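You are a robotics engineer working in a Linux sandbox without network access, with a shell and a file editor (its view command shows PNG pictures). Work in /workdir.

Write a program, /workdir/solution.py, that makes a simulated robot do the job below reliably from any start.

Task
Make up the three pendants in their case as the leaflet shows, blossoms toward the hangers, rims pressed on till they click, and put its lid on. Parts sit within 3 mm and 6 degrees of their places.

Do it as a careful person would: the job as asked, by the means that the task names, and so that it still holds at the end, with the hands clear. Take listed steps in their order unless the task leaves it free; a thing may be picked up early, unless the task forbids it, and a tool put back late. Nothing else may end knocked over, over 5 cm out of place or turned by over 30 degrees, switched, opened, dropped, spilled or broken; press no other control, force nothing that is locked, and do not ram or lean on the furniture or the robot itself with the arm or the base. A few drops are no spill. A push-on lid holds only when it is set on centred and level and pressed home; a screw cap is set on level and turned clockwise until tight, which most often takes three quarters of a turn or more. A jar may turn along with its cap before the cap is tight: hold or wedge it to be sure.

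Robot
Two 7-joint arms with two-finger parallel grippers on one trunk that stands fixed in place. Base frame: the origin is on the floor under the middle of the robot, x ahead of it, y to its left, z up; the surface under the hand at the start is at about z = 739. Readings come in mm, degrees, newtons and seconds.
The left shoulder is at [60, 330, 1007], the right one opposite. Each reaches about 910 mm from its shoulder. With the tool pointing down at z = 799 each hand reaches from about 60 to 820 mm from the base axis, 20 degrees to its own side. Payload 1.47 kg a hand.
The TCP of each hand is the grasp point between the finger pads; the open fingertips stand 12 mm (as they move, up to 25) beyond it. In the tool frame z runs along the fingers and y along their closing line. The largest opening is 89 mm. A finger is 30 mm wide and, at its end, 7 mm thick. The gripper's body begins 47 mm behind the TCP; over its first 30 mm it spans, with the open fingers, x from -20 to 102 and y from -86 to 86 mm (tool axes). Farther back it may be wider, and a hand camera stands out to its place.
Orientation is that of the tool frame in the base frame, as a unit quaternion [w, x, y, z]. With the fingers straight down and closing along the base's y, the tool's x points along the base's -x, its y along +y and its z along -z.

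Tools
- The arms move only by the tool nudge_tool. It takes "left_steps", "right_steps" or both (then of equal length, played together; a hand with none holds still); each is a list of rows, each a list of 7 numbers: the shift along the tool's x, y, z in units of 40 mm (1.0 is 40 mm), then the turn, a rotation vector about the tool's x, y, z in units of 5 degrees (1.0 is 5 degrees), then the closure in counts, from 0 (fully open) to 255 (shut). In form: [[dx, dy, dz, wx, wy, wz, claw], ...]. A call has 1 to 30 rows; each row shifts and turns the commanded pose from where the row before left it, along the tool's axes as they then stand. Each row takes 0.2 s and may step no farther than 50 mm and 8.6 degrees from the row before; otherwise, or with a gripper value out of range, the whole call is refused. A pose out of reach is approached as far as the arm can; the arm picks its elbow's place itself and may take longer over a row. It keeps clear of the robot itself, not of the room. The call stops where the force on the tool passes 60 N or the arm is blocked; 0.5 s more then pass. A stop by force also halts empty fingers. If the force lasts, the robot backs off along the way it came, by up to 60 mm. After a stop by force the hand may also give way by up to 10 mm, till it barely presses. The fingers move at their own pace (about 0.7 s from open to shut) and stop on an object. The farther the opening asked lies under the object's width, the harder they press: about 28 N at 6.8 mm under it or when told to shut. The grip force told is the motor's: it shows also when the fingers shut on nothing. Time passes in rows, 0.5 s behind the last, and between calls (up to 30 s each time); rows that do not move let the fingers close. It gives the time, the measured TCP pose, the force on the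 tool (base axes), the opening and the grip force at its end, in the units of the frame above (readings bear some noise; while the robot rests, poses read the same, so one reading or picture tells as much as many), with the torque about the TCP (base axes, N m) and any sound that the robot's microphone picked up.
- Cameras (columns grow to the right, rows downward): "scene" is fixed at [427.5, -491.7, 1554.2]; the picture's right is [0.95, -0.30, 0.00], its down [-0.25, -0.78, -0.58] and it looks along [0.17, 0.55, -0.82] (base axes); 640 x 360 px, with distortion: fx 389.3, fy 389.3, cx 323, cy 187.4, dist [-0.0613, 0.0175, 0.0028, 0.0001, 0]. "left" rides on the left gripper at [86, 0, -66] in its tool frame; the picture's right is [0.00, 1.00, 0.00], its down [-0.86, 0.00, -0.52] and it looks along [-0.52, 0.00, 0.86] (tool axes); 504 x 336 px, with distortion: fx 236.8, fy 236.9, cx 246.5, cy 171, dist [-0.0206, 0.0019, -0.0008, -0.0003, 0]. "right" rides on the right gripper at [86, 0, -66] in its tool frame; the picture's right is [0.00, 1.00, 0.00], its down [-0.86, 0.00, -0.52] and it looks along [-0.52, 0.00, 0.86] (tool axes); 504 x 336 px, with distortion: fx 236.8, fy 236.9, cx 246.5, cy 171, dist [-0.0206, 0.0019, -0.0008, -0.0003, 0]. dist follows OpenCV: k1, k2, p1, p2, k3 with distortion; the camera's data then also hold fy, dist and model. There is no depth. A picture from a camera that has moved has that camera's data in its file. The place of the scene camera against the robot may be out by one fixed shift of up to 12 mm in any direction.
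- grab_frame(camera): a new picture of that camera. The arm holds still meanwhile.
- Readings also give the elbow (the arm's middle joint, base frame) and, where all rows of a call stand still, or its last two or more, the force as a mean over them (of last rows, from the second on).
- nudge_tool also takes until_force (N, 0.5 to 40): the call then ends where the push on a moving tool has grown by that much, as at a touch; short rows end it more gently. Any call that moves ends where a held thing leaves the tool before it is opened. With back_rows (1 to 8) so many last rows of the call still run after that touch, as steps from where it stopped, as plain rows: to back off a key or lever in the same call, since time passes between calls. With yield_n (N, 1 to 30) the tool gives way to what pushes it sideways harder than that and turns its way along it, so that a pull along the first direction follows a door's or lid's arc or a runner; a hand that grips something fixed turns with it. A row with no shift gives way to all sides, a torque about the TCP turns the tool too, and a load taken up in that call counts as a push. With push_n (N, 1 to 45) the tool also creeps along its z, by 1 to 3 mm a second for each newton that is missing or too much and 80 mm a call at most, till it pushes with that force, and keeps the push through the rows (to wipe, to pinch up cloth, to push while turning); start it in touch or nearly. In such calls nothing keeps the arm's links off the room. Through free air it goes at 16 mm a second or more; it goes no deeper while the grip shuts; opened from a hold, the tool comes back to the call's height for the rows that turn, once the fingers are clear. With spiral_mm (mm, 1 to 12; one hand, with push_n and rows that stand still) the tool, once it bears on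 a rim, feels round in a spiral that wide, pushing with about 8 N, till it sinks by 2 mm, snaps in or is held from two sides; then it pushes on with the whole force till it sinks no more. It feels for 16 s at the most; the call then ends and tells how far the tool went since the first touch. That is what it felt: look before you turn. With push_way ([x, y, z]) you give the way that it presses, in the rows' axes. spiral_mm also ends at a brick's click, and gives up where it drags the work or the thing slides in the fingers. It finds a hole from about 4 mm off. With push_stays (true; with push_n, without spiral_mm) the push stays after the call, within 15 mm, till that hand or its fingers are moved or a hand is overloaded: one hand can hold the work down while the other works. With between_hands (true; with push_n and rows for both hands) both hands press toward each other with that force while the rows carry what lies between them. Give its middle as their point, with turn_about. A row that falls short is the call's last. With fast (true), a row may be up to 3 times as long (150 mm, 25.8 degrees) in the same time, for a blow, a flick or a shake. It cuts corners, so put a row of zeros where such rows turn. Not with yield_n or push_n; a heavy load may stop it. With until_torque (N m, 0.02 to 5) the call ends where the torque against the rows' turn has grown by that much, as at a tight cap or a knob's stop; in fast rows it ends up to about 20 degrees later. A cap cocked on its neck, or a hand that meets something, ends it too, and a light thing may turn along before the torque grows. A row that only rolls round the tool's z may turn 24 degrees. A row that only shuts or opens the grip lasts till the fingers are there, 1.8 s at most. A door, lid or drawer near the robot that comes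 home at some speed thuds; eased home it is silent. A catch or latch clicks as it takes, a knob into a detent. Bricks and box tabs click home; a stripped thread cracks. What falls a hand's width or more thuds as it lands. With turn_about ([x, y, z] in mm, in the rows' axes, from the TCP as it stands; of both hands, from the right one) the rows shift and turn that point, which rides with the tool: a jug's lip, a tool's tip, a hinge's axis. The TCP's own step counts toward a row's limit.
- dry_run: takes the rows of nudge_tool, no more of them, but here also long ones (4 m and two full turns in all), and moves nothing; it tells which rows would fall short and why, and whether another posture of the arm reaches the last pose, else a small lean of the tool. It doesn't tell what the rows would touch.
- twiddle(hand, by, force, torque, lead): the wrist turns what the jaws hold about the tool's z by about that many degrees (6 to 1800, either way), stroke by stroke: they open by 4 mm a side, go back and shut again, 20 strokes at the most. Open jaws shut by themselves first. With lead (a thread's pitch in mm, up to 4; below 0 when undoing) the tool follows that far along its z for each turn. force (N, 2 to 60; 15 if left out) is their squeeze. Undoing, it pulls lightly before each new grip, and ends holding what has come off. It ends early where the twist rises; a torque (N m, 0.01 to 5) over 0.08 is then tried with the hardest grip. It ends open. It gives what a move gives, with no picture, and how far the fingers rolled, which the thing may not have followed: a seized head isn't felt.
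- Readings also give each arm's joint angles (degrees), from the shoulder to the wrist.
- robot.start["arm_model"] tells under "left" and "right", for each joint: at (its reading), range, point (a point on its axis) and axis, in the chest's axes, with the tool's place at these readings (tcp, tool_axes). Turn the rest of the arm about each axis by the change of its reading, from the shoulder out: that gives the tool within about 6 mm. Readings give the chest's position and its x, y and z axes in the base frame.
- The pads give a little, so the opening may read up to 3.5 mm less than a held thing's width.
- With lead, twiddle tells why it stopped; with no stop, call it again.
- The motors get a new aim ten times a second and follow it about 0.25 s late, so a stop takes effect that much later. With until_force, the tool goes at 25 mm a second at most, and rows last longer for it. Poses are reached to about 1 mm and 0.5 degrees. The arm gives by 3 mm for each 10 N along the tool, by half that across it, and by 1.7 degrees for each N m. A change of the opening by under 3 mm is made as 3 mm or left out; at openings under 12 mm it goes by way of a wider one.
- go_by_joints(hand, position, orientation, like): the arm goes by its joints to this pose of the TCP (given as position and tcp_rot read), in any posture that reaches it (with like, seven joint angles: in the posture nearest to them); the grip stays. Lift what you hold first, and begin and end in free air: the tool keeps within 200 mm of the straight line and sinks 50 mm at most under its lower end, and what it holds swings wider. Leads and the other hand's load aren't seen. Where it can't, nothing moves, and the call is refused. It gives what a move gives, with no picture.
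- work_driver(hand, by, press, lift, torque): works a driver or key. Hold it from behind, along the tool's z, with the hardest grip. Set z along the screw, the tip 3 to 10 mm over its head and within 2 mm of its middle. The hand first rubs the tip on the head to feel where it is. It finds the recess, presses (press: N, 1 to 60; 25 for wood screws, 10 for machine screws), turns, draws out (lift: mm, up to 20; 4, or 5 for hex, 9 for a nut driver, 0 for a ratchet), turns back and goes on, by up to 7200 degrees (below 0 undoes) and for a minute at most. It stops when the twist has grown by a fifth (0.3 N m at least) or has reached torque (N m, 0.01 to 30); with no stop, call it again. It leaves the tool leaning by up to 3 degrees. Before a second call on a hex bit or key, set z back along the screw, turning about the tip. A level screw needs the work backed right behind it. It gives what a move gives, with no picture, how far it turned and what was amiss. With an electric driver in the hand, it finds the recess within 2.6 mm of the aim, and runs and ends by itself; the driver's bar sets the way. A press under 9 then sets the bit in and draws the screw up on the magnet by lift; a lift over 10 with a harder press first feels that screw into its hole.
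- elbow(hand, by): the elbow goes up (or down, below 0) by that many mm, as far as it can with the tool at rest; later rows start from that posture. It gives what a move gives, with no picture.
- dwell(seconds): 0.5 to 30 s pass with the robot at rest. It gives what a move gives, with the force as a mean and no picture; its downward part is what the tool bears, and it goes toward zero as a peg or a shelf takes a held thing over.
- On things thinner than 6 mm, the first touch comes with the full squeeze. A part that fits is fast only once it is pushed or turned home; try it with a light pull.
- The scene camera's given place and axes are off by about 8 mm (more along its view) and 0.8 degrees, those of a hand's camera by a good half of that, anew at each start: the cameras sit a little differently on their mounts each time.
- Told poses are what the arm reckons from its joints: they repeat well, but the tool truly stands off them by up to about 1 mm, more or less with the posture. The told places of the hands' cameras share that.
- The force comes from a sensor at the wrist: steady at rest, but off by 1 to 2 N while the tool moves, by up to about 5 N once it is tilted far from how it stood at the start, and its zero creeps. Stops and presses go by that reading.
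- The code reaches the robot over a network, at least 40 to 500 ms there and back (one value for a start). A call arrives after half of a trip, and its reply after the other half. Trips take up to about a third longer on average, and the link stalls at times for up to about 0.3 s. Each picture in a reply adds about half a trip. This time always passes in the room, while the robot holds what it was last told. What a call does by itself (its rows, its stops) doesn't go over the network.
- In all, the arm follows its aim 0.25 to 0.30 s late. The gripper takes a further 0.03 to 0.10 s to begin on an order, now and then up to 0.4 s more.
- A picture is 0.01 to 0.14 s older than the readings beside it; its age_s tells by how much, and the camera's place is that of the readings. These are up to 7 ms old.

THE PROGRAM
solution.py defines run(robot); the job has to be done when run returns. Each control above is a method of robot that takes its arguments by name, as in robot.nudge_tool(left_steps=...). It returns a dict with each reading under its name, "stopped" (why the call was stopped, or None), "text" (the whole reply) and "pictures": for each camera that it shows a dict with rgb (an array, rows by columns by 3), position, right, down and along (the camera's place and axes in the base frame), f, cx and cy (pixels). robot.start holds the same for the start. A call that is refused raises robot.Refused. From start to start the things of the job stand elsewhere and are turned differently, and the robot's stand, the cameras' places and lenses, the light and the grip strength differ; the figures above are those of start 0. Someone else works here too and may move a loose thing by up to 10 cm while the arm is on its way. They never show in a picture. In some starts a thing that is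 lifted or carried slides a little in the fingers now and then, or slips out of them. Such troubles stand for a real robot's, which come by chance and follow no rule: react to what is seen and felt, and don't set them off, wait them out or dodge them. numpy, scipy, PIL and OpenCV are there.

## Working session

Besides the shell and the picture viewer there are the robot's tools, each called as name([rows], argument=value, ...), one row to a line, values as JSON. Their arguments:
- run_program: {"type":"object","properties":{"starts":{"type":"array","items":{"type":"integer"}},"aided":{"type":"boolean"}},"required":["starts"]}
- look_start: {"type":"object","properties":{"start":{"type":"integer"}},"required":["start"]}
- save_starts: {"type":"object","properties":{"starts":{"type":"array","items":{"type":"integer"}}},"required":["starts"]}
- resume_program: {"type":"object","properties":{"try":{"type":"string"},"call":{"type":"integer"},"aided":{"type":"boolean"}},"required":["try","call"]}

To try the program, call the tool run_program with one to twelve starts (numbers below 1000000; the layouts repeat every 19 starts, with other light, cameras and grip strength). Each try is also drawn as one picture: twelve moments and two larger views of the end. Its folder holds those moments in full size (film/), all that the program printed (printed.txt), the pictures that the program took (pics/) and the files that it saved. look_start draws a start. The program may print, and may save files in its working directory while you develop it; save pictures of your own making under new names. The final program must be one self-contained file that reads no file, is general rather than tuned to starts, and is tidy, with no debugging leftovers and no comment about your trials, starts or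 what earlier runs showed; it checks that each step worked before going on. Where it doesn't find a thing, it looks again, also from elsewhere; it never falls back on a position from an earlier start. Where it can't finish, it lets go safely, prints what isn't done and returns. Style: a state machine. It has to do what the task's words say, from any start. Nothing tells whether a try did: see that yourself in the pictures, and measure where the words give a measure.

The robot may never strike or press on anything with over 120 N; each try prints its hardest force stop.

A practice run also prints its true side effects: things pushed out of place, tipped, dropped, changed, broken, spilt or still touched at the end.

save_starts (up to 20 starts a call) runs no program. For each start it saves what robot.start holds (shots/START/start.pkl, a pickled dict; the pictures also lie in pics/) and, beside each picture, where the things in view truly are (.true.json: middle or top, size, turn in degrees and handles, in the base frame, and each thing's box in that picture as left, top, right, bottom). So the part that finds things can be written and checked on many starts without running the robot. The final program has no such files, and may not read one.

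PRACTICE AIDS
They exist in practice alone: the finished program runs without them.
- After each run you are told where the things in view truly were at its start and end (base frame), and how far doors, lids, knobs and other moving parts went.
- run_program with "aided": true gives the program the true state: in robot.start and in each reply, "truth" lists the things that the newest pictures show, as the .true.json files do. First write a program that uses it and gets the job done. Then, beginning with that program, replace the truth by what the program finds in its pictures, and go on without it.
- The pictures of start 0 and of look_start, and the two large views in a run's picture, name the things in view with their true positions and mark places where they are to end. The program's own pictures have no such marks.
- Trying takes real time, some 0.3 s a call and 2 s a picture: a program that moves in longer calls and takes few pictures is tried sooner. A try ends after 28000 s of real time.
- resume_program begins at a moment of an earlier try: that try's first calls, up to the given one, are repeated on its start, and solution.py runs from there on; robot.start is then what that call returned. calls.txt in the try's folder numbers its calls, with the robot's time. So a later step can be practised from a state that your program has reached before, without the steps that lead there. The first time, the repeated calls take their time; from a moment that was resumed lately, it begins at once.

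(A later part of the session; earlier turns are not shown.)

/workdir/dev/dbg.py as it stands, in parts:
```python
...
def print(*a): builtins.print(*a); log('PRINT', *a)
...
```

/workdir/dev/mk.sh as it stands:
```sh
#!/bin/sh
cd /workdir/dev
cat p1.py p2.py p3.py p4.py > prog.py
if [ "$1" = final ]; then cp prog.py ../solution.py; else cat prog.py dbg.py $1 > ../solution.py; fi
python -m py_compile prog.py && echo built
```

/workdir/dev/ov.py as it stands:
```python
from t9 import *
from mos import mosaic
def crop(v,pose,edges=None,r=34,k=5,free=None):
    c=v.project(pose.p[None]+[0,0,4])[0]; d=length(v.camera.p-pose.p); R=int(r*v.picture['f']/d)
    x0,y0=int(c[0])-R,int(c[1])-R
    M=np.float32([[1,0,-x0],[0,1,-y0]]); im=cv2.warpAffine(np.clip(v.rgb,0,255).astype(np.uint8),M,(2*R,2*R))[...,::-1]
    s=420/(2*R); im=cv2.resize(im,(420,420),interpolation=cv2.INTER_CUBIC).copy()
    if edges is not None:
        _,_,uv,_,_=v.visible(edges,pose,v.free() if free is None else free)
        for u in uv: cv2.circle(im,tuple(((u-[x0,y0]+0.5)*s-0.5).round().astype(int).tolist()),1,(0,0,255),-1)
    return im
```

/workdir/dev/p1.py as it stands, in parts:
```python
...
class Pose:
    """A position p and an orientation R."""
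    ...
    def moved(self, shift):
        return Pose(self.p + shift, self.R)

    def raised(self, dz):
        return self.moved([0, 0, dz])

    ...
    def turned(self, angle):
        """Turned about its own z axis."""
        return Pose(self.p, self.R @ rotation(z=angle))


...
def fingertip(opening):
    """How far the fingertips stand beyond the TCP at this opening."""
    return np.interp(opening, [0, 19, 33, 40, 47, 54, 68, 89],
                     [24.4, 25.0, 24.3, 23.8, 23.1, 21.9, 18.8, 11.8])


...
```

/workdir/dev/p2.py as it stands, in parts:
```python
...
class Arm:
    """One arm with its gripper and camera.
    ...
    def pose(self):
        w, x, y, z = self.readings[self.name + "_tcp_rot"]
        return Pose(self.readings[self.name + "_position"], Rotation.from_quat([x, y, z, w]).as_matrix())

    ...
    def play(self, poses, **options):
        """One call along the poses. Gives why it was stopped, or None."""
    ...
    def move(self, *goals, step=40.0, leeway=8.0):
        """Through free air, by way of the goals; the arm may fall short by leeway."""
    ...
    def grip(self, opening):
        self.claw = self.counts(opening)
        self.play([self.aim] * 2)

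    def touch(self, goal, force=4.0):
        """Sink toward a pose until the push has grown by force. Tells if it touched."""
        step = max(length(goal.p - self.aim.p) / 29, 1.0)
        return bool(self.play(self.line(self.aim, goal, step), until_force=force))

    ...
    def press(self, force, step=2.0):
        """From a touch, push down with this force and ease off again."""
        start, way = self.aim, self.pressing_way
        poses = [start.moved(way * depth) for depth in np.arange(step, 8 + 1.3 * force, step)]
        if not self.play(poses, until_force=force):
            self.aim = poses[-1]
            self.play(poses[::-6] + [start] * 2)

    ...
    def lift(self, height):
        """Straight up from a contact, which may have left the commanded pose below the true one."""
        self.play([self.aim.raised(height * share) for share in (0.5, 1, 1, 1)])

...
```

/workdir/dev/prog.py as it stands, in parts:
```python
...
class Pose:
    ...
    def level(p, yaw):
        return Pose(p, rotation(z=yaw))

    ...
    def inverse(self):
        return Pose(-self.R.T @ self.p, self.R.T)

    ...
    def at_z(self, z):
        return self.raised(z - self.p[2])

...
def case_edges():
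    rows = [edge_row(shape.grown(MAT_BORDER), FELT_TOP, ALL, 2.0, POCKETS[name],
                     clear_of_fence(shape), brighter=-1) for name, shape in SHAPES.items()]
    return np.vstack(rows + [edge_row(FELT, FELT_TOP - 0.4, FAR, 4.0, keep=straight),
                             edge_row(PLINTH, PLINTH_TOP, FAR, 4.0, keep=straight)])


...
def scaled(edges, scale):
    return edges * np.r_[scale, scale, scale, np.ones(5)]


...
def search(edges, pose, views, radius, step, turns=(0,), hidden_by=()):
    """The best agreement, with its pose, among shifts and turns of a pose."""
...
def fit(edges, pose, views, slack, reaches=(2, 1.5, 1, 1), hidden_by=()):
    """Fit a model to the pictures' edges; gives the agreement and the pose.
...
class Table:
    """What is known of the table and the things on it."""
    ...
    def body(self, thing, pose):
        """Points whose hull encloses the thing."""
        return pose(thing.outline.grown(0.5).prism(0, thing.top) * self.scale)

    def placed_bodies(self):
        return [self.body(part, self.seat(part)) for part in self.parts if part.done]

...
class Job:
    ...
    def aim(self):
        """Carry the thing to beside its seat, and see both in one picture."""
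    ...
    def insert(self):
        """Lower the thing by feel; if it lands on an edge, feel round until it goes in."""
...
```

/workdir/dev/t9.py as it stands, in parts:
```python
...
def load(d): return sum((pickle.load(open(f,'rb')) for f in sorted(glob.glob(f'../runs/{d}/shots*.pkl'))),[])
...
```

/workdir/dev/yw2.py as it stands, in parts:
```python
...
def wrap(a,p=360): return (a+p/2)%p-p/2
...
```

```bash
cd /workdir/dev; cat > yw3.py <<'E'
from cm import *
import os
for d in sorted(os.listdir('../runs')):
    if d[:3] not in sys.argv[1:]: continue
    S=load(d); o=[];last=None
    for i,s in enumerate(S):
        if not s['done'][4]: continue
        q={t['name']:t for t in s['truth']}; c=q['pendant case']; g=q['round picture glass']; st=q['round brass setting']
        sc=np.array(st['centre'][:2])-6.2*np.array([-np.sin(np.radians(st['yaw'])),np.cos(np.radians(st['yaw']))])
        v=(round(wrap(st['yaw']-c['yaw'])),round(wrap(g['yaw']-c['yaw'])),np.round(g['centre'][:2]-sc,1).tolist(),g['foot_top_z'][0]-st['foot_top_z'][0],g['tilt'])
        if v!=last: o.append(f"{i}:{s['tag']} {s['thing']} {v}"); last=v
    print(d,'\n    '.join(['']+o))
E
python yw3.py 018 015 010; python - <<'E'
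import sys; sys.path.insert(0,'/workdir/dev')
import os; os.chdir('/workdir/dev')
from cm import *
S=load('018_start46')
print([ (t['name'],t['size']) for t in S[96]['truth']])
ims=[]
for i in (57,58,96):
    s=S[i]; v=mk(s); ims.append(crop(v,np.array([650.5,-81,770]),50,5)) if False else None
import inspect; print(inspect.getsource(crop)); print(inspect.getsource(mk))
E
```

```text
010_start20 
010_start21 
010_start26 
    57:look square glass (2, 0, [-0.8, 0.2], 4.0, 0)
    65:check oval rim (2, 0, [0.2, -0.8], 4.0, 0)
    84:check square rim (0, -1, [0.2, 0.1], 4.0, 0)
    89:check round rim (-3, -3, [0.2, -0.2], 4.0, 0)
    94:check lid (-2, -2, [0.2, -0.2], 4.0, 0)
010_start27 
010_start28 
    59:look square glass (0, 0, [0.8, -0.4], 3.0, 0)
    72:check round rim (-1, -1, [-0.2, -0.2], 3.0, 0)
    82:check lid (-1, -1, [0.8, -0.2], 3.0, 0)
010_start29 
015_start11 
    96:look square glass (0, 1, [0.5, 0.2], 3.0, 0)
    134:check oval glass (1, 2, [0.5, 0.2], 3.0, 0)
    173:check square rim (0, 1, [0.5, 0.2], 3.0, 0)
    178:hunt round rim (0, 1, [0.5, -0.8], 3.0, 0)
    183:hunt round rim (0, 1, [-0.5, -0.8], 3.0, 0)
    190:check round rim (0, 1, [0.5, -0.8], 3.0, 0)
    201:hunt lid (0, 1, [0.5, 0.2], 4.0, 0)
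    206:hunt lid (0, 1, [-0.5, 0.2], 3.0, 0)
    213:check lid (0, 2, [0.5, -0.8], 3.0, 0)
015_start16 
    105:look square glass (0, 0, [-1.3, 0.0], 4.0, 0)
    207:hunt round rim (0, 0, [-1.3, 1.0], 4.0, 0)
    214:check round rim (0, 1, [-0.3, 0.0], 4.0, 0)
015_start2 
    160:look square rim (0, 0, [0.2, 0.3], 4.0, 0)
    197:check square rim (1, 0, [-0.8, 1.3], 4.0, 0)
    202:hunt round rim (2, 3, [0.2, -0.6], 4.0, 0)
    206:check round rim (2, 4, [0.2, -0.6], 4.0, 0)
    211:hunt lid (2, 4, [1.2, 0.4], 4.0, 0)
015_start6 
    95:look square glass (0, 1, [0.2, 0.1], 3.0, 0)
    176:hunt round rim (0, -1, [0.2, 0.1], 3.0, 0)
    188:check round rim (1, 1, [0.2, -0.8], 3.0, 0)
    193:hunt lid (1, 1, [1.2, -0.8], 3.0, 0)
018_start39 
    58:look square glass (0, 0, [-0.8, 1.1], 3.0, 0)
    71:check round rim (0, -1, [0.2, 1.1], 3.0, 0)
018_start43 
    67:look square glass (0, 0, [-0.8, -1.1], 4.0, 0)
    81:check round rim (1, 1, [-0.8, 0.0], 4.0, 0)
018_start46 
    59:look square glass (0, 1, [-0.0, -0.4], 4.0, 0)
    75:hunt square glass (1, 1, [-0.0, -0.3], 4.0, 0)
    92:check oval rim (1, 1, [-0.0, -1.3], 4.0, 0)
    97:check round rim (-2, -6, [0.0, -0.6], 4.0, 0)
018_start48 
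    65:look square glass (0, 0, [-0.1, -0.1], 3.0, 0)
    89:check oval rim (-1, 0, [0.0, -0.1], 3.0, 0)
    94:check round rim (0, 1, [0.9, -0.1], 3.0, 0)
018_start52 
    74:look square glass (1, 0, [-0.8, -0.3], 4.0, 0)
    86:check round rim (1, 0, [0.2, -0.3], 4.0, 0)
    101:check lid (1, 0, [-0.8, -0.3], 4.0, 0)
018_start56 
    91:look round rim (0, 1, [0.2, 0.3], 4.0, 0)
    94:check round rim (-2, 0, [-0.8, 0.1], 3.0, 0)
    99:check square rim (-1, 1, [-0.8, 0.1], 3.0, 0)
    104:check oval rim (-1, 1, [-0.8, 1.1], 3.0, 0)Traceback (most recent call last):
  File "<stdin>", line 5, in <module>
KeyError: 'size'
```

```bash
cd /workdir/dev; cat > ex1.py <<'E'

def show(arm, tag):
    o = arm.robot.grab_frame(camera=arm.name); T = {t['name']: t for t in o['truth']}
    print(tag, np.round(arm.pose.p, 1), round(arm.pose.yaw, 1), arm.readings[arm.name + '_wrist_force'], arm.heard, ' | '.join('%d %d %d y%d t%d' % (*T[n]['centre'], T[n]['yaw'], T[n]['tilt']) for n in ('round brass setting', 'round picture glass', 'round bronze rim') if n in T))
    return T
def run(robot):
    rd = dict(robot.start); rd.setdefault('arm_model', {h: {'point': [[60, y, 0]]} for h, y in (('left', 330), ('right', -330))})
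    arm = Arm(robot, 'right', rd); arm.claw = 255
    tool = Pose([651.37, -80.78, 793.09], arm.pose.R)
    T = show(arm, 'start')
    print([(n, T[n].get('size')) for n in T if 'round' in n])
    for h in np.arange(6, -0.1, -0.6):
        arm.play([tool.raised(h)] * 2); show(arm, round(h, 1))
    for t in (4, 8, 0, -4, -8, 0):
        arm.play([tool.turned(t)] * 2); show(arm, 'turn %d' % t)
E
cat p1.py p2.py ex1.py > ../solution.py
```

```text
(no output)
```

resume_program(try="018_start46", call=344, aided=true)

```text
start 46: the program ran to its end; ended at 660 s after 35 calls; force stops 0; side effects: pd rim round is still touched; picture: runs/021_start46/film.png
truly, at the start (base frame, mm): pendant case middle [656.0, -80.0, 754.0], turned -75.0 degrees; oval brass setting middle [759.0, 262.0, 745.0], turned -88.0 degrees; oval picture glass middle [500.0, -268.0, 747.0], turned -12.0 degrees; round brass setting middle [770.0, -245.0, 745.0], turned -103.0 degrees; round picture glass middle [490.0, 224.0, 747.0], turned 61.0 degrees; square brass setting middle [761.0, 134.0, 745.0], turned 9.0 degrees; square picture glass middle [693.0, 140.0, 747.0], turned 165.0 degrees; glazed case lid middle [817.0, -82.0, 764.0], turned -98.0 degrees; oval bronze rim middle [534.0, 14.0, 746.0], turned 70.0 degrees; round bronze rim middle [535.0, -194.0, 746.0], turned 57.0 degrees; square bronze rim middle [558.0, 130.0, 746.0], turned -143.0 degrees
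truly, at the end (base frame, mm): pendant case middle [656.0, -80.0, 754.0], turned -75.0 degrees; oval brass setting middle [640.0, -16.0, 766.0], turned -76.0 degrees; oval picture glass middle [634.0, -17.0, 771.0], turned -76.0 degrees; round brass setting middle [657.0, -80.0, 766.0], turned -76.0 degrees; round picture glass middle [651.0, -81.0, 771.0], turned -79.0 degrees; square brass setting middle [674.0, -143.0, 766.0], turned -75.0 degrees; square picture glass middle [668.0, -145.0, 771.0], turned -75.0 degrees; glazed case lid middle [817.0, -82.0, 764.0], turned -98.0 degrees; oval bronze rim middle [634.0, -17.0, 771.0], turned 104.0 degrees; round bronze rim middle [651.0, -81.0, 772.0], turned 73.0 degrees; brown carton right bottom flap middle [527.0, 624.0, 746.0], turned to -0.0 degrees (shut 90.0, open 0.0); brown carton back bottom flap middle [520.0, 654.0, 752.0], turned to 0.0 degrees (shut 90.0, open 0.0); pendant leaflet middle [1011.0, -2.0, 874.0], turned -85.0 degrees; brown carton right wall middle [611.0, 631.0, 746.0], turned to 2.0 degrees (shut 90.0, open 0.0); brown carton back wall middle [609.0, 661.0, 752.0], turned to 178.0 degrees (shut 90.0, open 0.0); red tape gun middle [660.0, 452.0, 770.0], turned 10.0 degrees
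truly, parts that move: brown carton right bottom flap turns from 90 (shut) to 0 (open) degrees: -0 at the start, -0 to -0 on the way, -0 at the end; brown carton back bottom flap turns from 90 (shut) to 0 (open) degrees: 0 at the start, 0 to 0 on the way, 0 at the end; brown carton right wall turns from 90 (shut) to 0 (open) degrees: 2 at the start, 2 to 2 on the way, 2 at the end; brown carton back wall turns from 90 (shut) to 0 (open) degrees: 178 at the start, 178 to 178 on the way, 178 at the end
start [651.4 -80.7 800. ] -149.7 [0.7, -0.1, -0.3]  657 -80 766 y-74 t0 | 651 -83 771 y-74 t0 | 651 -81 778 y73 t1
[('round brass setting', [39.0, 51.0, 8.0]), ('round picture glass', [35.0, 35.0, 11.0]), ('round bronze rim', [43.0, 43.0, 9.0])]
6.0 [651.6 -80.7 799.1] -149.7 [0.6, 0.0, -0.2]  657 -80 766 y-74 t0 | 651 -83 771 y-74 t0 | 651 -81 777 y73 t1
5.4 [651.7 -80.7 799.2] -149.7 [0.5, -0.1, -0.2]  657 -80 766 y-74 t0 | 651 -83 771 y-74 t0 | 651 -81 777 y73 t1
4.8 [651.3 -80.7 797.9] -149.7 [0.6, 0.0, -0.3]  657 -80 766 y-74 t0 | 651 -83 771 y-74 t0 | 651 -81 776 y73 t1
4.2 [651.3 -80.7 796.9] -149.7 [0.6, 0.2, -0.5]  657 -80 766 y-74 t0 | 651 -83 771 y-74 t0 | 651 -81 775 y73 t1
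3.6 [651.4 -80.7 797. ] -149.7 [0.4, 0.3, -0.4]  657 -80 766 y-74 t0 | 651 -83 771 y-74 t0 | 651 -81 775 y73 t1
3.0 [651.6 -80.8 795.8] -149.7 [0.6, 0.5, -0.2]  657 -80 766 y-77 t0 | 651 -81 771 y-80 t0 | 651 -81 774 y73 t1
2.4 [651.7 -80.8 796. ] -149.7 [0.5, 0.4, -0.3]  657 -80 766 y-77 t0 | 651 -81 771 y-80 t0 | 651 -81 774 y73 t1
1.8 [651.4 -80.6 794.8] -149.7 [0.5, 0.4, -0.3]  657 -80 766 y-77 t0 | 651 -81 771 y-80 t0 | 651 -81 773 y73 t1
1.2 [651.6 -80.6 794.4] -149.7 [0.8, 0.4, 0.9]  657 -80 766 y-77 t0 | 651 -81 771 y-80 t0 | 651 -81 772 y73 t0
0.6 [651.4 -80.6 794.4] -149.7 [0.9, 0.3, 1.2]  657 -80 766 y-77 t0 | 651 -81 771 y-80 t0 | 651 -81 772 y73 t0
0.0 [651.9 -81.1 794.4] -149.7 [-0.1, -0.1, 3.6]  657 -80 766 y-76 t0 | 651 -81 771 y-80 t0 | 651 -82 772 y73 t1
turn 4 [651.5 -80.7 794.4] -153.5 [0.5, 0.5, 2.8]  657 -80 766 y-77 t0 | 651 -81 771 y-80 t0 | 651 -81 772 y69 t0
turn 8 [651.6 -80.9 794.4] -157.9 [0.3, 0.3, 3.4]  657 -80 766 y-77 t0 | 651 -81 771 y-80 t0 | 651 -81 772 y64 t1
turn 0 [651.4 -81.3 794.3] -149.8 [1.1, 0.2, 2.9]  657 -80 766 y-76 t0 | 651 -81 771 y-79 t0 | 651 -82 772 y73 t0
turn -4 [651.9 -81.3 794.3] -145.9 [0.6, -0.5, 4.5]  657 -80 766 y-75 t0 | 651 -81 771 y-79 t0 | 651 -82 772 y76 t0
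turn -8 [652.1 -81.4 794.2] -141.7 [0.6, -0.2, 4.5]  657 -80 766 y-75 t0 | 651 -81 771 y-79 t0 | 651 -82 772 y81 t0
turn 0 [651.7 -80.7 794.2] -149.6 [0.2, 0.3, 5.0]  657 -80 766 y-76 t0 | 651 -81 771 y-79 t0 | 651 -81 772 y73 t0
```

```bash
cd /workdir/dev; cat > ex1.py <<'E'

def show(arm, tag):
    o = arm.robot.grab_frame(camera=arm.name); T = {t['name']: t for t in o['truth']}
    print(tag, np.round(arm.pose.p, 1), round(arm.pose.yaw, 1), arm.readings[arm.name + '_wrist_force'], arm.heard, ' | '.join('%d %d %d y%d t%d' % (*T[n]['centre'], T[n]['yaw'], T[n]['tilt']) for n in ('round brass setting', 'round picture glass', 'round bronze rim') if n in T))
    return T
def run(robot):
    rd = dict(robot.start); rd.setdefault('arm_model', {h: {'point': [[60, y, 0]]} for h, y in (('left', 330), ('right', -330))})
    arm = Arm(robot, 'right', rd); arm.claw = 255
    tool = Pose([651.37, -80.78, 793.09], arm.pose.R)
    show(arm, 'start')
    arm.touch(tool.raised(-4)); show(arm, 'touch')
    arm.press(25); show(arm, 'p25')
    arm.grip(arm.opening + 8)
    arm.lift(24); show(arm, 'lift')
    for opening, turn in ((18, 10), (18, -10), (13, 10), (21, -10)):
        tip = Pose.tool([650.8, -81, 741.2 + (21.1 + 13.7) * 0.98 + fingertip(opening)], tool.yaw)
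        arm.grip(opening)
        arm.move(tip.raised(7))
        arm.touch(tip.raised(-4)); show(arm, 'touch %d %.1f' % (opening, tip.p[2]))
        low = arm.aim.moved(arm.pressing_way * 2.5)
        arm.play([low] * 3); show(arm, 'low')
        arm.play([low.turned(-t) for t in np.linspace(0, turn, 6)]); show(arm, 'turned')
        arm.lift(15); show(arm, 'up')
E
cat p1.py p2.py ex1.py > ../solution.py
```

```text
(no output)
```

resume_program(try="018_start46", call=344, aided=true)

```text
start 46: the program ran to its end; ended at 691 s after 48 calls; force stops 0; side effects: none; picture: runs/022_start46/film.png
truly, at the start (base frame, mm): pendant case middle [656.0, -80.0, 754.0], turned -75.0 degrees; oval brass setting middle [759.0, 262.0, 745.0], turned -88.0 degrees; oval picture glass middle [500.0, -268.0, 747.0], turned -12.0 degrees; round brass setting middle [770.0, -245.0, 745.0], turned -103.0 degrees; round picture glass middle [490.0, 224.0, 747.0], turned 61.0 degrees; square brass setting middle [761.0, 134.0, 745.0], turned 9.0 degrees; square picture glass middle [693.0, 140.0, 747.0], turned 165.0 degrees; glazed case lid middle [817.0, -82.0, 764.0], turned -98.0 degrees; oval bronze rim middle [534.0, 14.0, 746.0], turned 70.0 degrees; round bronze rim middle [535.0, -194.0, 746.0], turned 57.0 degrees; square bronze rim middle [558.0, 130.0, 746.0], turned -143.0 degrees
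truly, at the end (base frame, mm): pendant case middle [656.0, -80.0, 754.0], turned -75.0 degrees; oval brass setting middle [640.0, -16.0, 766.0], turned -76.0 degrees; oval picture glass middle [634.0, -17.0, 771.0], turned -76.0 degrees; round brass setting middle [657.0, -79.0, 766.0], turned -79.0 degrees; round picture glass middle [650.0, -80.0, 771.0], turned -70.0 degrees; square brass setting middle [674.0, -143.0, 766.0], turned -75.0 degrees; square picture glass middle [668.0, -145.0, 771.0], turned -75.0 degrees; glazed case lid middle [817.0, -82.0, 764.0], turned -98.0 degrees; oval bronze rim middle [634.0, -17.0, 771.0], turned 104.0 degrees; round bronze rim middle [651.0, -80.0, 771.0], turned 68.0 degrees; brown carton right bottom flap middle [527.0, 624.0, 746.0], turned to -0.0 degrees (shut 90.0, open 0.0); brown carton back bottom flap middle [520.0, 654.0, 752.0], turned to 0.0 degrees (shut 90.0, open 0.0); pendant leaflet middle [1011.0, -2.0, 874.0], turned -85.0 degrees; brown carton right wall middle [611.0, 631.0, 746.0], turned to 2.0 degrees (shut 90.0, open 0.0); brown carton back wall middle [609.0, 661.0, 752.0], turned to 178.0 degrees (shut 90.0, open 0.0); red tape gun middle [660.0, 452.0, 770.0], turned 10.0 degrees
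truly, parts that move: brown carton right bottom flap turns from 90 (shut) to 0 (open) degrees: -0 at the start, -0 to -0 on the way, -0 at the end; brown carton back bottom flap turns from 90 (shut) to 0 (open) degrees: 0 at the start, 0 to 0 on the way, 0 at the end; brown carton right wall turns from 90 (shut) to 0 (open) degrees: 2 at the start, 2 to 2 on the way, 2 at the end; brown carton back wall turns from 90 (shut) to 0 (open) degrees: 178 at the start, 178 to 178 on the way, 178 at the end
start [651.4 -80.7 800. ] -149.7 [0.7, -0.1, -0.3]  657 -80 766 y-74 t0 | 651 -83 771 y-74 t0 | 651 -81 778 y73 t1
touch [652.  -80.5 794.5] -149.7 [0.6, 0.2, 0.5]  657 -79 766 y-77 t0 | 651 -81 771 y-77 t0 | 651 -81 772 y73 t0
p25 [651.6 -80.3 793.1] -149.8 [-0.3, -0.2, 1.9] snap 657 -79 766 y-77 t0 | 651 -81 771 y-77 t0 | 651 -81 771 y73 t0
lift [651.2 -80.9 816.6] -149.7 [0.7, 0.1, -0.5] snap 657 -80 766 y-77 t0 | 651 -81 771 y-77 t0 | 651 -81 771 y73 t0
touch 18 800.3 [651.4 -81.3 800.6] -149.9 [0.2, 0.1, 0.5] snap 658 -79 766 y-77 t0 | 651 -81 771 y-77 t0 | 651 -81 771 y73 t0
low [651.1 -81.1 800.5] -149.7 [0.5, -0.2, 2.5] snap 657 -79 766 y-77 t0 | 651 -81 771 y-77 t0 | 651 -80 771 y73 t0
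turned [650.7 -82.2 800.4] -139.8 [1.5, -0.8, 5.5] snap 657 -80 766 y-71 t0 | 651 -82 771 y-71 t0 | 651 -82 771 y82 t0
up [648.9 -81.6 810.8] -139.6 [0.9, -0.1, -0.5] snap 657 -80 766 y-71 t0 | 651 -82 771 y-72 t0 | 651 -82 771 y81 t0
touch 18 800.3 [651.6 -81.2 800.6] -149.9 [0.5, -0.4, 0.7] snap 657 -80 766 y-71 t0 | 651 -82 771 y-72 t0 | 651 -82 771 y81 t0
low [651.3 -81.1 800.5] -149.9 [0.9, -0.4, 2.8] snap 657 -80 766 y-71 t0 | 651 -82 771 y-72 t0 | 651 -82 771 y81 t0
turned [651.1 -80.3 800.2] -159.5 [0.5, 1.1, 6.1] snap 657 -79 766 y-79 t0 | 651 -81 771 y-79 t0 | 651 -80 771 y72 t0
up [649.  -82.4 810.5] -159.7 [0.7, 0.2, -0.5] snap 657 -79 766 y-79 t0 | 650 -81 771 y-79 t0 | 651 -80 771 y72 t0
touch 13 800.1 [651.8 -80.4 800.6] -149.7 [0.7, -0.2, 0.6] snap 657 -79 766 y-79 t0 | 651 -81 771 y-79 t0 | 651 -80 771 y72 t0
low [650.9 -80.4 800.8] -149.7 [1.1, 0.7, 2.9] snap 656 -79 766 y-78 t0 | 650 -81 771 y-78 t0 | 650 -81 771 y72 t0
turned [651.6 -80.3 800.6] -139.8 [0.8, 0.9, 6.8] snap 656 -79 766 y-78 t0 | 651 -81 771 y-68 t0 | 650 -81 771 y72 t0
up [650.3 -81.7 811.1] -139.7 [1.0, -0.1, -0.1] snap 656 -80 766 y-77 t0 | 650 -81 771 y-68 t0 | 650 -81 771 y73 t0
touch 21 800.2 [650.9 -80.4 800.5] -149.6 [0.4, 0.0, 0.7] snap 657 -79 766 y-77 t0 | 650 -81 771 y-68 t0 | 651 -81 771 y73 t0
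low [650.4 -80.5 800.5] -149.6 [1.0, 1.0, 2.8] snap 656 -79 766 y-77 t0 | 650 -81 771 y-68 t0 | 650 -81 771 y73 t0
turned [650.9 -80.1 800.4] -159.5 [2.4, 1.6, 5.5] snap 657 -79 766 y-79 t0 | 650 -80 771 y-70 t0 | 651 -80 771 y67 t0
up [649.8 -81.4 810.7] -159.7 [0.9, 0.3, -0.1] snap 657 -79 766 y-79 t0 | 650 -80 771 y-70 t0 | 651 -80 771 y68 t0
```

```bash
cd /workdir/dev; ./mk.sh; for r in 43 46 52 56; do L=../runs/018_start$r/log.txt; echo "######## $r"; for n in $(grep -n "PRINT" $L | grep -v -E "slipped|made up" | cut -d: -f1); do sed -n "$((n-8)),$((n+1))p" $L | cut -c1-190; grep -E "found|SCORE hunt" <(sed -n "$n,$((n+190))p" $L) | head -11 | cut -c1-100 | tr -d '\n' | sed 's/tilt//g; s/  */ /g'; echo; echo ---; done; done
```

```text
built
######## 43
    79 167.8 nu l 3  [703.6, 295.6, 775.7] F [0.0, 0.4, -0.2]  w 34.6 q [60, 73, -64, 90, 31, 43, 70]  
    80 171.6 nu l 16 {'until_force': 4.0} [703.7, 295.9, 764.1] F [0.0, 0.2, 0.7] ('T', [-0.03, 0.0, -0.01]) w 34.6 q [59, 74, -63, 90, 31, 42, 70] stopped in row 15 (left hand): the force o
    81 173.0 nu l 2  [703.7, 295.9, 764.1] F [0.0, 0.3, 0.1]  w 42.2 q [59, 74, -63, 90, 31, 42, 70]  
    82 174.7 nu l 4  [704.0, 296.6, 787.9] F [0.0, 0.5, -0.2]  w 42.2 q [60, 71, -65, 90, 30, 44, 69]  
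== choose oval setting
    plan oval setting left roll -110 grip -90 tilt 0 h 3.2 cost 1.1 turn 0 spot None 
== look oval setting
    83 176.8 nu l 6  [703.5, 296.3, 925.8] F [-0.2, 0.3, 0.1]  w 66.3 q [63, 61, -74, 88, 24, 56, 65]  
PRINT look: it found no way there; nothing moved
== recover oval setting
PRINT look: it found no way there; nothing moved SCORE hunt 0.58 ([-0.3, 0.7], -0.0, 0.9, '', 0.0, 0)
---
    fit look 0.54 [518.95, 117.99, 735.64] yaw 10.0 tilt 0.0 moved [0.18, 0.08, 0.45] 0.0
    ERR look round glass ([-0.0, -0.0], 0.6, 0.0, 'tilt', 0.0, 0)
== pick round glass
    181 379.3 nu r 5  [519.1, 118.0, 774.3] F [0.1, -0.7, -0.2]  w 45.2 q [27, 50, 24, 81, -23, 55, -58]  
    182 384.0 nu r 20 {'until_force': 4.0} [519.0, 118.5, 758.7] F [0.1, -0.7, 0.5] ('T', [0.07, 0.03, 0.0]) w 45.2 q [27, 51, 24, 81, -23, 53, -58] stopped in row 19 (right hand): the force
    183 385.4 nu r 3  [518.8, 118.4, 762.0] F [0.1, -0.5, -0.3]  w 45.2 q [27, 51, 24, 81, -23, 54, -58]  
    184 387.0 nu r 2  [518.8, 118.5, 762.1] F [0.3, -0.6, -0.2]  w 0.0 q [27, 51, 24, 81, -23, 54, -58]  
    185 388.6 nu r 2  [518.8, 118.5, 762.1] F [0.0, -0.4, -0.3]  w 45.2 q [27, 51, 24, 81, -23, 54, -58]  
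PRINT pick: the fingers did not close on the round glass
== recover round glass
 SCORE hunt 0.64 ([0.0, 0.5], 0.4, -0.1, '', 0.0, 0)
---
######## 46
    plan square glass left roll 2 grip 0 tilt 0 h 0.8 cost 0.0 turn 0.0 spot [505.0, 200.0, 741.0] 
== look square glass
    196 362.6 nu r 5  [616.8, -113.1, 931.8] F [0.2, 0.2, -0.5]  w 66.0 q [23, 26, -2, 88, 1, 66, 20]  
    197 365.4 go r 0  [330.8, -470.2, 981.3] F [0.5, 0.3, -0.2]  w 66.0 q [-26, -34, -1, 145, 0, 69, 0]  
    198 369.1 nu l 15  [659.1, 148.4, 814.1] F [-0.1, 0.3, 0.4]  w 66.0 q [3, 41, 18, 86, -15, 56, 10]  
    shot 59
    ident [692.0, 140.0, 741.0] so 2 sr 2 ss 2 go 0 gr 0 gs 0 ro 3 rr 2 rs 3
    fit look 0.03 [687.42, 136.05, 740.99] yaw -3.7 tilt 0.0 moved [0.04, -0.11, -0.0] 0.6
PRINT look: the square glass is not where it was
== recover square glass
 found oval setting True ([0.4, -0.2], -0.2, 0.5, '', 1.3, 0) found round setting True ([0.4, -0.5], 0.4, 0.4, '', 1.4, 0) found square setting True ([-0.1, 0.6], -0.1, 0.1, '', 0.7, 0) found oval glass True ([-0.4, -0.1], 0.2, 0.2, '', 1.0, 0) found round glass True ([-0.1, 0.3], 0.2, -0.4, '', 1.8, 0) found square glass False ([-0.3, 0.0], 0.4, -0.3, '', 0.0, 0) found oval rim False ([-0.5, 0.5], 0.3, -3.1, '', 0.0, 0) found round rim False ([-0.2, 0.2], 0.2, 0.0, '', 0.0, 0) found square rim False ([-0.9, -0.1], 0.7, -0.4, '', 0.0, 0) found lid False ([-526.6, -82.8], 0.6, 12.7, '', 0.0, 0) SCORE hunt 0.63 ([-0.3, -0.3], 0.4, 0.4, '', 22.7, 23)
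---
    REL [-0.3, -0.4, 1.0] 0.0 tilt 1.9
    TRUE seat-minus-thing square rim ([-0.4, -0.8], -0.0, 0.0, 'tilt', 0.0, 0) [766.0, 775.0] case [656.0, -80.0, 754.0] -75.0
== choose square rim
    plan lid right roll -1 grip 120 tilt 0 h 30.1 cost 0.0 turn 180 spot None 
== look lid
    374 691.8 nu r 15  [263.3, -185.6, 843.1] F [0.9, 0.0, 0.1]  w 66.8 q [5, -40, 36, 168, 29, 50, -21]  
    shot 104
    fit look 0.14 [284.7, -164.51, 741.61] yaw 95.2 tilt 0.0 moved [-0.08, 0.26, -0.03] -0.0
PRINT look: the lid is not where it was
== recover lid
 found oval setting True ([-0.6, -0.2], -0.2, 1.5, '', 1.3, 0) found round setting True ([-0.6, -0.5], 0.4, 2.4, '', 1.4, 0) found square setting True ([-0.1, 0.6], -0.1, 0.1, '', 0.7, 0) found oval glass True ([-0.4, -0.1], 0.2, 2.2, '', 1.0, 0) found round glass True ([-1.1, 0.3], 0.2, 6.6, '', 1.8, 0) found square glass True ([-1.1, -0.9], -0.3, 0.2, '', 1.0, 0) found oval rim True ([-1.0, -0.3], 0.5, -0.0, '', 1.0, 0) found round rim True ([-0.7, 0.0], 0.2, -0.0, '', 0.8, 0) found square rim True ([0.4, -0.5], 1.1, 0.1, '', 1.9, 0) found lid False ([-0.6, -0.1], 0.5, -0.0, '', 0.0, 0)
---
######## 52
== check square glass
    256 523.8 nu l 4  [550.2, -61.6, 819.9] F [-0.3, -0.2, -0.3]  w 66.8 q [24, 41, 20, 85, -16, 56, 44]  
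    shot 77
    258 525.7 nu l 4  [546.7, -125.7, 819.6] F [-0.4, -0.2, -0.4]  w 66.8 q [31, 50, 19, 70, -16, 63, 48]  
    shot 78
    fit refind_case 0.62 [589.02, -26.62, 738.91] yaw -93.7 tilt 0.0 moved [-0.59, -0.06, 0.16] -0.1
    fit refind_case 0.62 [589.01, -26.62, 738.91] yaw -93.7 tilt 0.0 moved [-0.39, -0.06, 0.16] -0.1
    fit check 0.65 [583.27, -96.4, 767.12] yaw -93.3 tilt 0.2 moved [2.63, -1.32, 2.62] 0.4
PRINT check: the square glass does not seem to sit in its place
== recover square glass
 SCORE hunt 0.63 ([1.2, -0.6], 0.8, -0.4, '', 2.3, 0)
---
######## 56
    TRUE seat-minus-thing oval glass ([-1.0, -0.7], -0.9, -3.0, 'tilt', 0.0, 0) [769.0, 780.0] case [644.0, 131.0, 757.0] -87.0
== choose oval glass
    plan round glass left roll -50 grip -15 tilt 0 h 3.2 cost 0.5 turn 0 spot None 
== look round glass
    217 492.1 nu l 16  [524.6, 140.4, 818.5] F [-0.1, 0.2, 0.0]  w 66.0 q [11, 18, 12, 120, -6, 42, -48]  
    shot 68
    ident [533.0, 107.0, 744.0] so 1 sr 1 ss 1 go 0 gr 0 gs 0 ro 2 rr 1 rs 2
    fit look 0.02 [528.18, 109.72, 744.13] yaw 6.2 tilt 0.0 moved [0.09, -0.01, -0.0] 0.2
PRINT look: the round glass is not where it was
== recover round glass
 found oval setting True ([0.3, -0.1], 0.3, -2.2, '', 1.9, 0) found round setting True ([0.7, 0.0], 0.6, 0.1, '', 2.2, 0) found square setting True ([0.8, -0.3], 0.3, -0.4, '', 1.5, 0) found oval glass True ([0.4, -1.0], 0.1, -1.0, '', 1.7, 0) found round glass False ([0.5, -0.3], 0.1, -0.0, '', 0.0, 0) found square glass False ([0.9, 0.3], 0.2, -0.4, '', 0.0, 0) found oval rim False ([0.3, -0.1], 1.1, -0.2, '', 0.0, 0) found round rim False ([0.9, 0.3], 1.6, 0.0, '', 0.0, 0) found square rim False ([0.8, 0.1], 0.8, 0.1, '', 0.0, 0) found lid False ([0.2, -0.4], 1.1, 0.3, '', 0.0, 0)
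---
```

```bash
cd /workdir/dev; L=../runs/018_start43/log.txt; n=$(grep -n "PRINT" $L | head -1 | cut -d: -f1); sed -n "$((n-22)),$((n+32))p" $L | grep -E "==|nu|go|PRINT|plan" | cut -c1-150; grep -E "HUNT round glass" $L;  L=../runs/018_start52/log.txt; n=$(grep -n "PRINT check" $L | head -1 | cut -d: -f1); sed -n "$((n-20)),$((n-8))p" $L | cut -c1-220; sed -n "$((n)),$((n+22))p" $L | grep -E "fit|HUNT"
```

```text
    71 150.2 nu l 20  [838.5, 301.8, 814.3] F [-0.3, 0.0, 0.0]  w 66.0 q [-26, 71, 43, 56, -5, 43, -66]  
    ident [841.0, 298.0, 735.0] so58 sr40 ss33 go15 gr10 gs 8 ro28 rr22 rs17
== pick oval setting
    73 152.6 nu l 5  [837.8, 300.3, 775.3] F [-0.3, 0.3, 0.2]  w 43.9 q [-25, 75, 42, 54, -6, 41, -68]  
    74 156.5 nu l 17 {'until_force': 4.0} [838.8, 300.6, 762.5] F [-0.2, 0.1, 0.8] ('T', [0.02, 0.0, 0.0]) w 43.9 q [-24, 77, 42, 53, -6, 41, -69] sto
    75 157.9 nu l 3  [837.9, 300.0, 763.4] F [-0.3, 0.1, 0.3]  w 43.9 q [-24, 76, 42, 53, -6, 41, -68]  
    76 159.3 nu l 2  [837.9, 300.1, 763.5] F [-0.2, 0.1, 0.5]  w 34.6 q [-24, 76, 42, 53, -6, 41, -68]  
    77 161.1 nu l 5  [837.9, 300.3, 783.7] F [0.0, 0.1, -0.3]  w 34.6 q [-25, 74, 42, 54, -5, 42, -68]  
== set_down oval setting
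    78 166.3 nu l 22  [703.3, 295.7, 783.8] F [0.1, 0.4, 0.0]  w 34.6 q [60, 72, -65, 91, 31, 43, 69]  
    79 167.8 nu l 3  [703.6, 295.6, 775.7] F [0.0, 0.4, -0.2]  w 34.6 q [60, 73, -64, 90, 31, 43, 70]  
    80 171.6 nu l 16 {'until_force': 4.0} [703.7, 295.9, 764.1] F [0.0, 0.2, 0.7] ('T', [-0.03, 0.0, -0.01]) w 34.6 q [59, 74, -63, 90, 31, 42, 70] st
    81 173.0 nu l 2  [703.7, 295.9, 764.1] F [0.0, 0.3, 0.1]  w 42.2 q [59, 74, -63, 90, 31, 42, 70]  
    82 174.7 nu l 4  [704.0, 296.6, 787.9] F [0.0, 0.5, -0.2]  w 42.2 q [60, 71, -65, 90, 30, 44, 69]  
== choose oval setting
    plan oval setting left roll -110 grip -90 tilt 0 h 3.2 cost 1.1 turn 0 spot None 
== look oval setting
    83 176.8 nu l 6  [703.5, 296.3, 925.8] F [-0.2, 0.3, 0.1]  w 66.3 q [63, 61, -74, 88, 24, 56, 65]  
PRINT look: it found no way there; nothing moved
== recover oval setting
    84 178.4 nu l 2  [703.5, 296.1, 925.5] F [-0.2, 0.5, 0.0]  w 74.2 q [63, 61, -74, 88, 24, 56, 65]  
    85 180.0 nu l 4  [703.3, 296.0, 949.1] F [0.0, 0.4, -0.1]  w 74.2 q [63, 60, -76, 86, 23, 58, 64]  
== choose oval setting
== hunt oval setting
    86 182.8 go l 0  [329.1, 469.7, 975.4] F [-0.1, 0.4, 0.3]  w 74.2 q [-27, -34, -1, 146, 0, 68, 0]  
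    87 188.5 nu l 23  [709.6, 317.9, 826.1] F [-0.2, 0.2, 0.2]  w 66.3 q [-10, 47, 11, 72, 4, 64, -105]  
    89 192.8 nu l 15  [689.0, 308.2, 826.7] F [-0.2, 0.1, 0.2]  w 66.3 q [3, 33, -3, 99, 12, 39, -38]  
    91 196.9 nu l 14  [690.6, 289.9, 827.2] F [-0.2, 0.1, 0.1]  w 66.3 q [26, 36, -25, 97, 10, 41, 35]  
    93 201.1 nu l 15  [710.9, 281.6, 826.2] F [-0.3, 0.1, 0.2]  w 66.3 q [30, 55, -37, 67, 19, 70, 104]  
== choose oval setting
    plan oval setting left roll -108 grip -90 tilt 0 h 3.2 cost 1.1 turn 0 spot None 
== look oval setting
    95 211.5 nu l 30  [716.3, 326.0, 810.1] F [0.0, 0.0, 0.1]  w 66.3 q [-4, 47, 6, 75, -4, 58, -89]  
    96 213.6 nu l 6  [717.5, 331.4, 809.6] F [-0.2, 0.2, 0.0]  w 66.3 q [-6, 47, 9, 74, -8, 59, -107]  
    ident [705.0, 299.0, 735.0] so51 sr34 ss30 go15 gr10 gs 8 ro23 rr18 rs16
== pick oval setting
    98 216.1 nu l 6  [704.6, 299.7, 771.2] F [-0.2, 0.1, 0.1]  w 44.6 q [-3, 48, 7, 80, -7, 52, -104]  
    99 220.4 nu l 17 {'until_force': 4.0} [704.3, 299.7, 758.4] F [-0.2, 0.4, 0.7] ('T', [-0.05, -0.02, 0.0]) w 44.6 q [-3, 49, 7, 80, -7, 51, -104] s
    100 221.8 nu l 3  [704.2, 299.9, 762.0] F [-0.1, 0.4, -0.2]  w 44.6 q [-3, 48, 7, 81, -7, 51, -104]  
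    101 223.4 nu l 2  [704.1, 299.9, 761.9] F [-0.1, 0.4, 0.1]  w 34.6 q [-3, 48, 7, 81, -7, 51, -104]  
    102 225.4 nu l 5  [704.4, 299.9, 782.4] F [-0.2, 0.4, -0.1]  w 34.6 q [-3, 46, 8, 80, -7, 53, -104]  
    HUNT round glass h 0.0 in case [-123.7, -155.9, -0.2] from last 72.7 done False
    fit refind_held 0.23 [534.71, -92.03, 784.18] yaw -93.8 tilt 0.3 moved [-0.14, -0.01, -0.0] 0.1
    fit refind_case 0.66 [592.6, -26.56, 739.01] yaw -93.7 tilt 0.0 moved [0.16, 0.17, 0.26] 0.2
    fit refind_case 0.66 [592.6, -26.56, 739.01] yaw -93.7 tilt 0.0 moved [0.16, 0.17, 0.26] 0.2
    fit aim 0.54 [582.27, -95.6, 760.96] yaw -93.4 tilt 0.0 moved [0.08, 0.13, -0.0] 0.3
    ERR held square glass excess -0.1 ([-1.4, 0.5], -0.3, 0.1, 'tilt', 0.3, 0) [-2.16, -0.12, 27.8]
    goal [582.27, -95.6, 764.6] tool [584.34, -95.91, 792.4]
== insert square glass
    251 514.9 nu l 9  [584.5, -96.1, 800.5] F [-0.6, -0.3, -0.5]  w 33.6 q [28, 54, 19, 67, -17, 62, 44]  
    252 517.4 nu l 12 {'until_force': 4.0} [583.9, -96.1, 794.7] F [-0.6, -0.2, -0.4] ('T', [0.03, -0.1, 0.01]) w 33.6 q [28, 54, 19, 67, -17, 62, 44] stopped in row 9 (left hand): the force on the tool changed by as muc
    253 519.1 nu l 9 {'until_force': 8} [583.9, -95.5, 793.2] F [-0.6, -0.4, 0.6] ('T', [0.03, -0.09, 0.02]) w 33.6 q [28, 54, 19, 67, -17, 61, 44] stopped in row 5 (left hand): the force on the tool changed by as much a
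    254 520.7 nu l 2  [583.9, -95.5, 793.2] F [-0.7, -0.2, -0.3]  w 41.6 q [28, 54, 19, 67, -17, 62, 44]  
    255 522.2 nu l 4  [583.6, -95.3, 817.8] F [-0.4, -0.1, -0.3]  w 41.6 q [28, 52, 19, 67, -16, 64, 44]  
== check square glass
    fit refind_case 0.65 [593.47, -26.94, 738.45] yaw -93.9 tilt 0.0 moved [0.45, -0.32, -0.3] -0.1
    fit refind_case 0.65 [593.47, -26.94, 738.45] yaw -93.9 tilt 0.0 moved [-0.35, -0.32, -0.3] -0.1
    HUNT square glass h 25.3 in case [70.5, -5.6, 25.6] from last 0.0 done True
```

```bash
cd /workdir/dev; cat cm.py; cat > rc.py <<'E'
from cm import *
import os
from multiprocessing import Pool
def one(d):
    S=load(d); out=[]
    for i,s in enumerate(S):
        if s['tag']=='aim': ids=[i]
        elif s['tag']=='check' and S[i-1]['tag']!='check' and s['thing']!='lid': ids=[i,i+1]
        else: continue
        T=Table(s['z']); T.scale=s['scale']; T.case=Pose(*s['case'])
        for t,dn in zip(T.things,s['done']): t.done=dn
        th=[t for t in T.things if str(t)==s['thing']][0]
        V=[mk(S[k]) for k in ids]
        hb=[T.body(th,V[0].tool@Pose(*s['held']) if s['tag']=='aim' else Pose(*s['last']))]
        c=[t for t in s['truth'] if t['name']=='pendant case'][0]; C=Pose.level([*c['centre'][:2],s['z']],c['yaw'])
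        E=scaled(case_edges(),T.scale); r=[]
        for radius,step,turns in((0,1,(0,)),(10,1.0,np.arange(-5,5.1))):
            _,p=search(E,T.case.at_z(T.z),V,radius,step,turns,hb)
            sc,p=fit(E,p,V,(3,0.5,0,2),hidden_by=T.placed_bodies()+hb); r+=[sc,*C.inverse(p.p)[:2]]
        out.append((d,i,s['tag'],s['thing'],np.round(r,2),np.round(C.inverse(T.case.p)[:2],1)))
    return out
if __name__=='__main__':
    D=[d for d in sorted(os.listdir('../runs')) if d[:3] in sys.argv[1:]]
    R=sum(Pool(2).map(one,D),[])
    print(len(R))
    for r in R:
        if np.abs(r[4][[1,2,4,5]]).max()>1.6 or np.abs(r[4][1:3]-r[4][4:6]).max()>0.7: print(*r)
E
OMP_NUM_THREADS=1 OPENBLAS_NUM_THREADS=1 python rc.py 018 015
```

```text
from ov import *
import sys
def tn(t): return 'glazed case lid' if t.kind == 'lid' else f"{t.form} " + dict(setting='brass setting', glass='picture glass', rim='bronze rim')[t.kind]
def surveys(S):
    out=[];cur=[]
    for i,s in enumerate(S):
        if s['tag']=='survey':
            cur.append(i)
            if len(cur)==12: out.append(cur); cur=[]
        else: cur=[]
    return out
def table(S,ids):
    s=next((s for s in S[ids[-1]+1:] if s['tag'] not in('survey','calibrate')),S[-1])
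    T=Table(s['z']); T.scale=s['scale']; T.case=Pose(*s['case'])
    for t,d in zip(T.things,S[ids[-1]]['done']):
        t.done=d
        if d: t.pose=T.seat(t)
    return T,[mk(S[i]) for i in ids]
def ortho(V,z,step=2):
    ch=TableMap(V,z); tot=0;w=1e-3
    for v in V:
        im,tr=v.plan(ch.cells(0,step),62.); tr=tr*np.exp(-length(ch.cells(0,step)-v.camera.p)/15+20); tot=tot+im*tr[...,None]; w=w+tr
    return np.clip(tot/w[...,None],0,255).astype(np.uint8)[...,::-1].copy()
if __name__=='__main__':
  ims=[]
  for d in sys.argv[1:]:
    S=load(d); T,V=table(S,surveys(S)[0]); T.find_things(V); im=ortho(V,T.z)
    for x,y in T.clutter.data: cv2.circle(im,(int((x-220)/2),int((y+620)/2)),0,(255,0,255),-1)
    ims.append(im)
  mosaic(ims,4,'../view/a.png')
226
015_start11 138 aim square glass [ 0.6  -0.08  0.39  0.54 -1.41  0.36] [-0.1  0.7]
018_start46 119 aim lid [ 2.000e-02  1.682e+01 -2.118e+01  1.000e-01  8.880e+00 -1.075e+01] [ 16.5 -22.1]
018_start52 77 check square glass [ 0.63 -0.14  0.52  0.62 -0.17 -3.  ] [-0.5  0.6]
```

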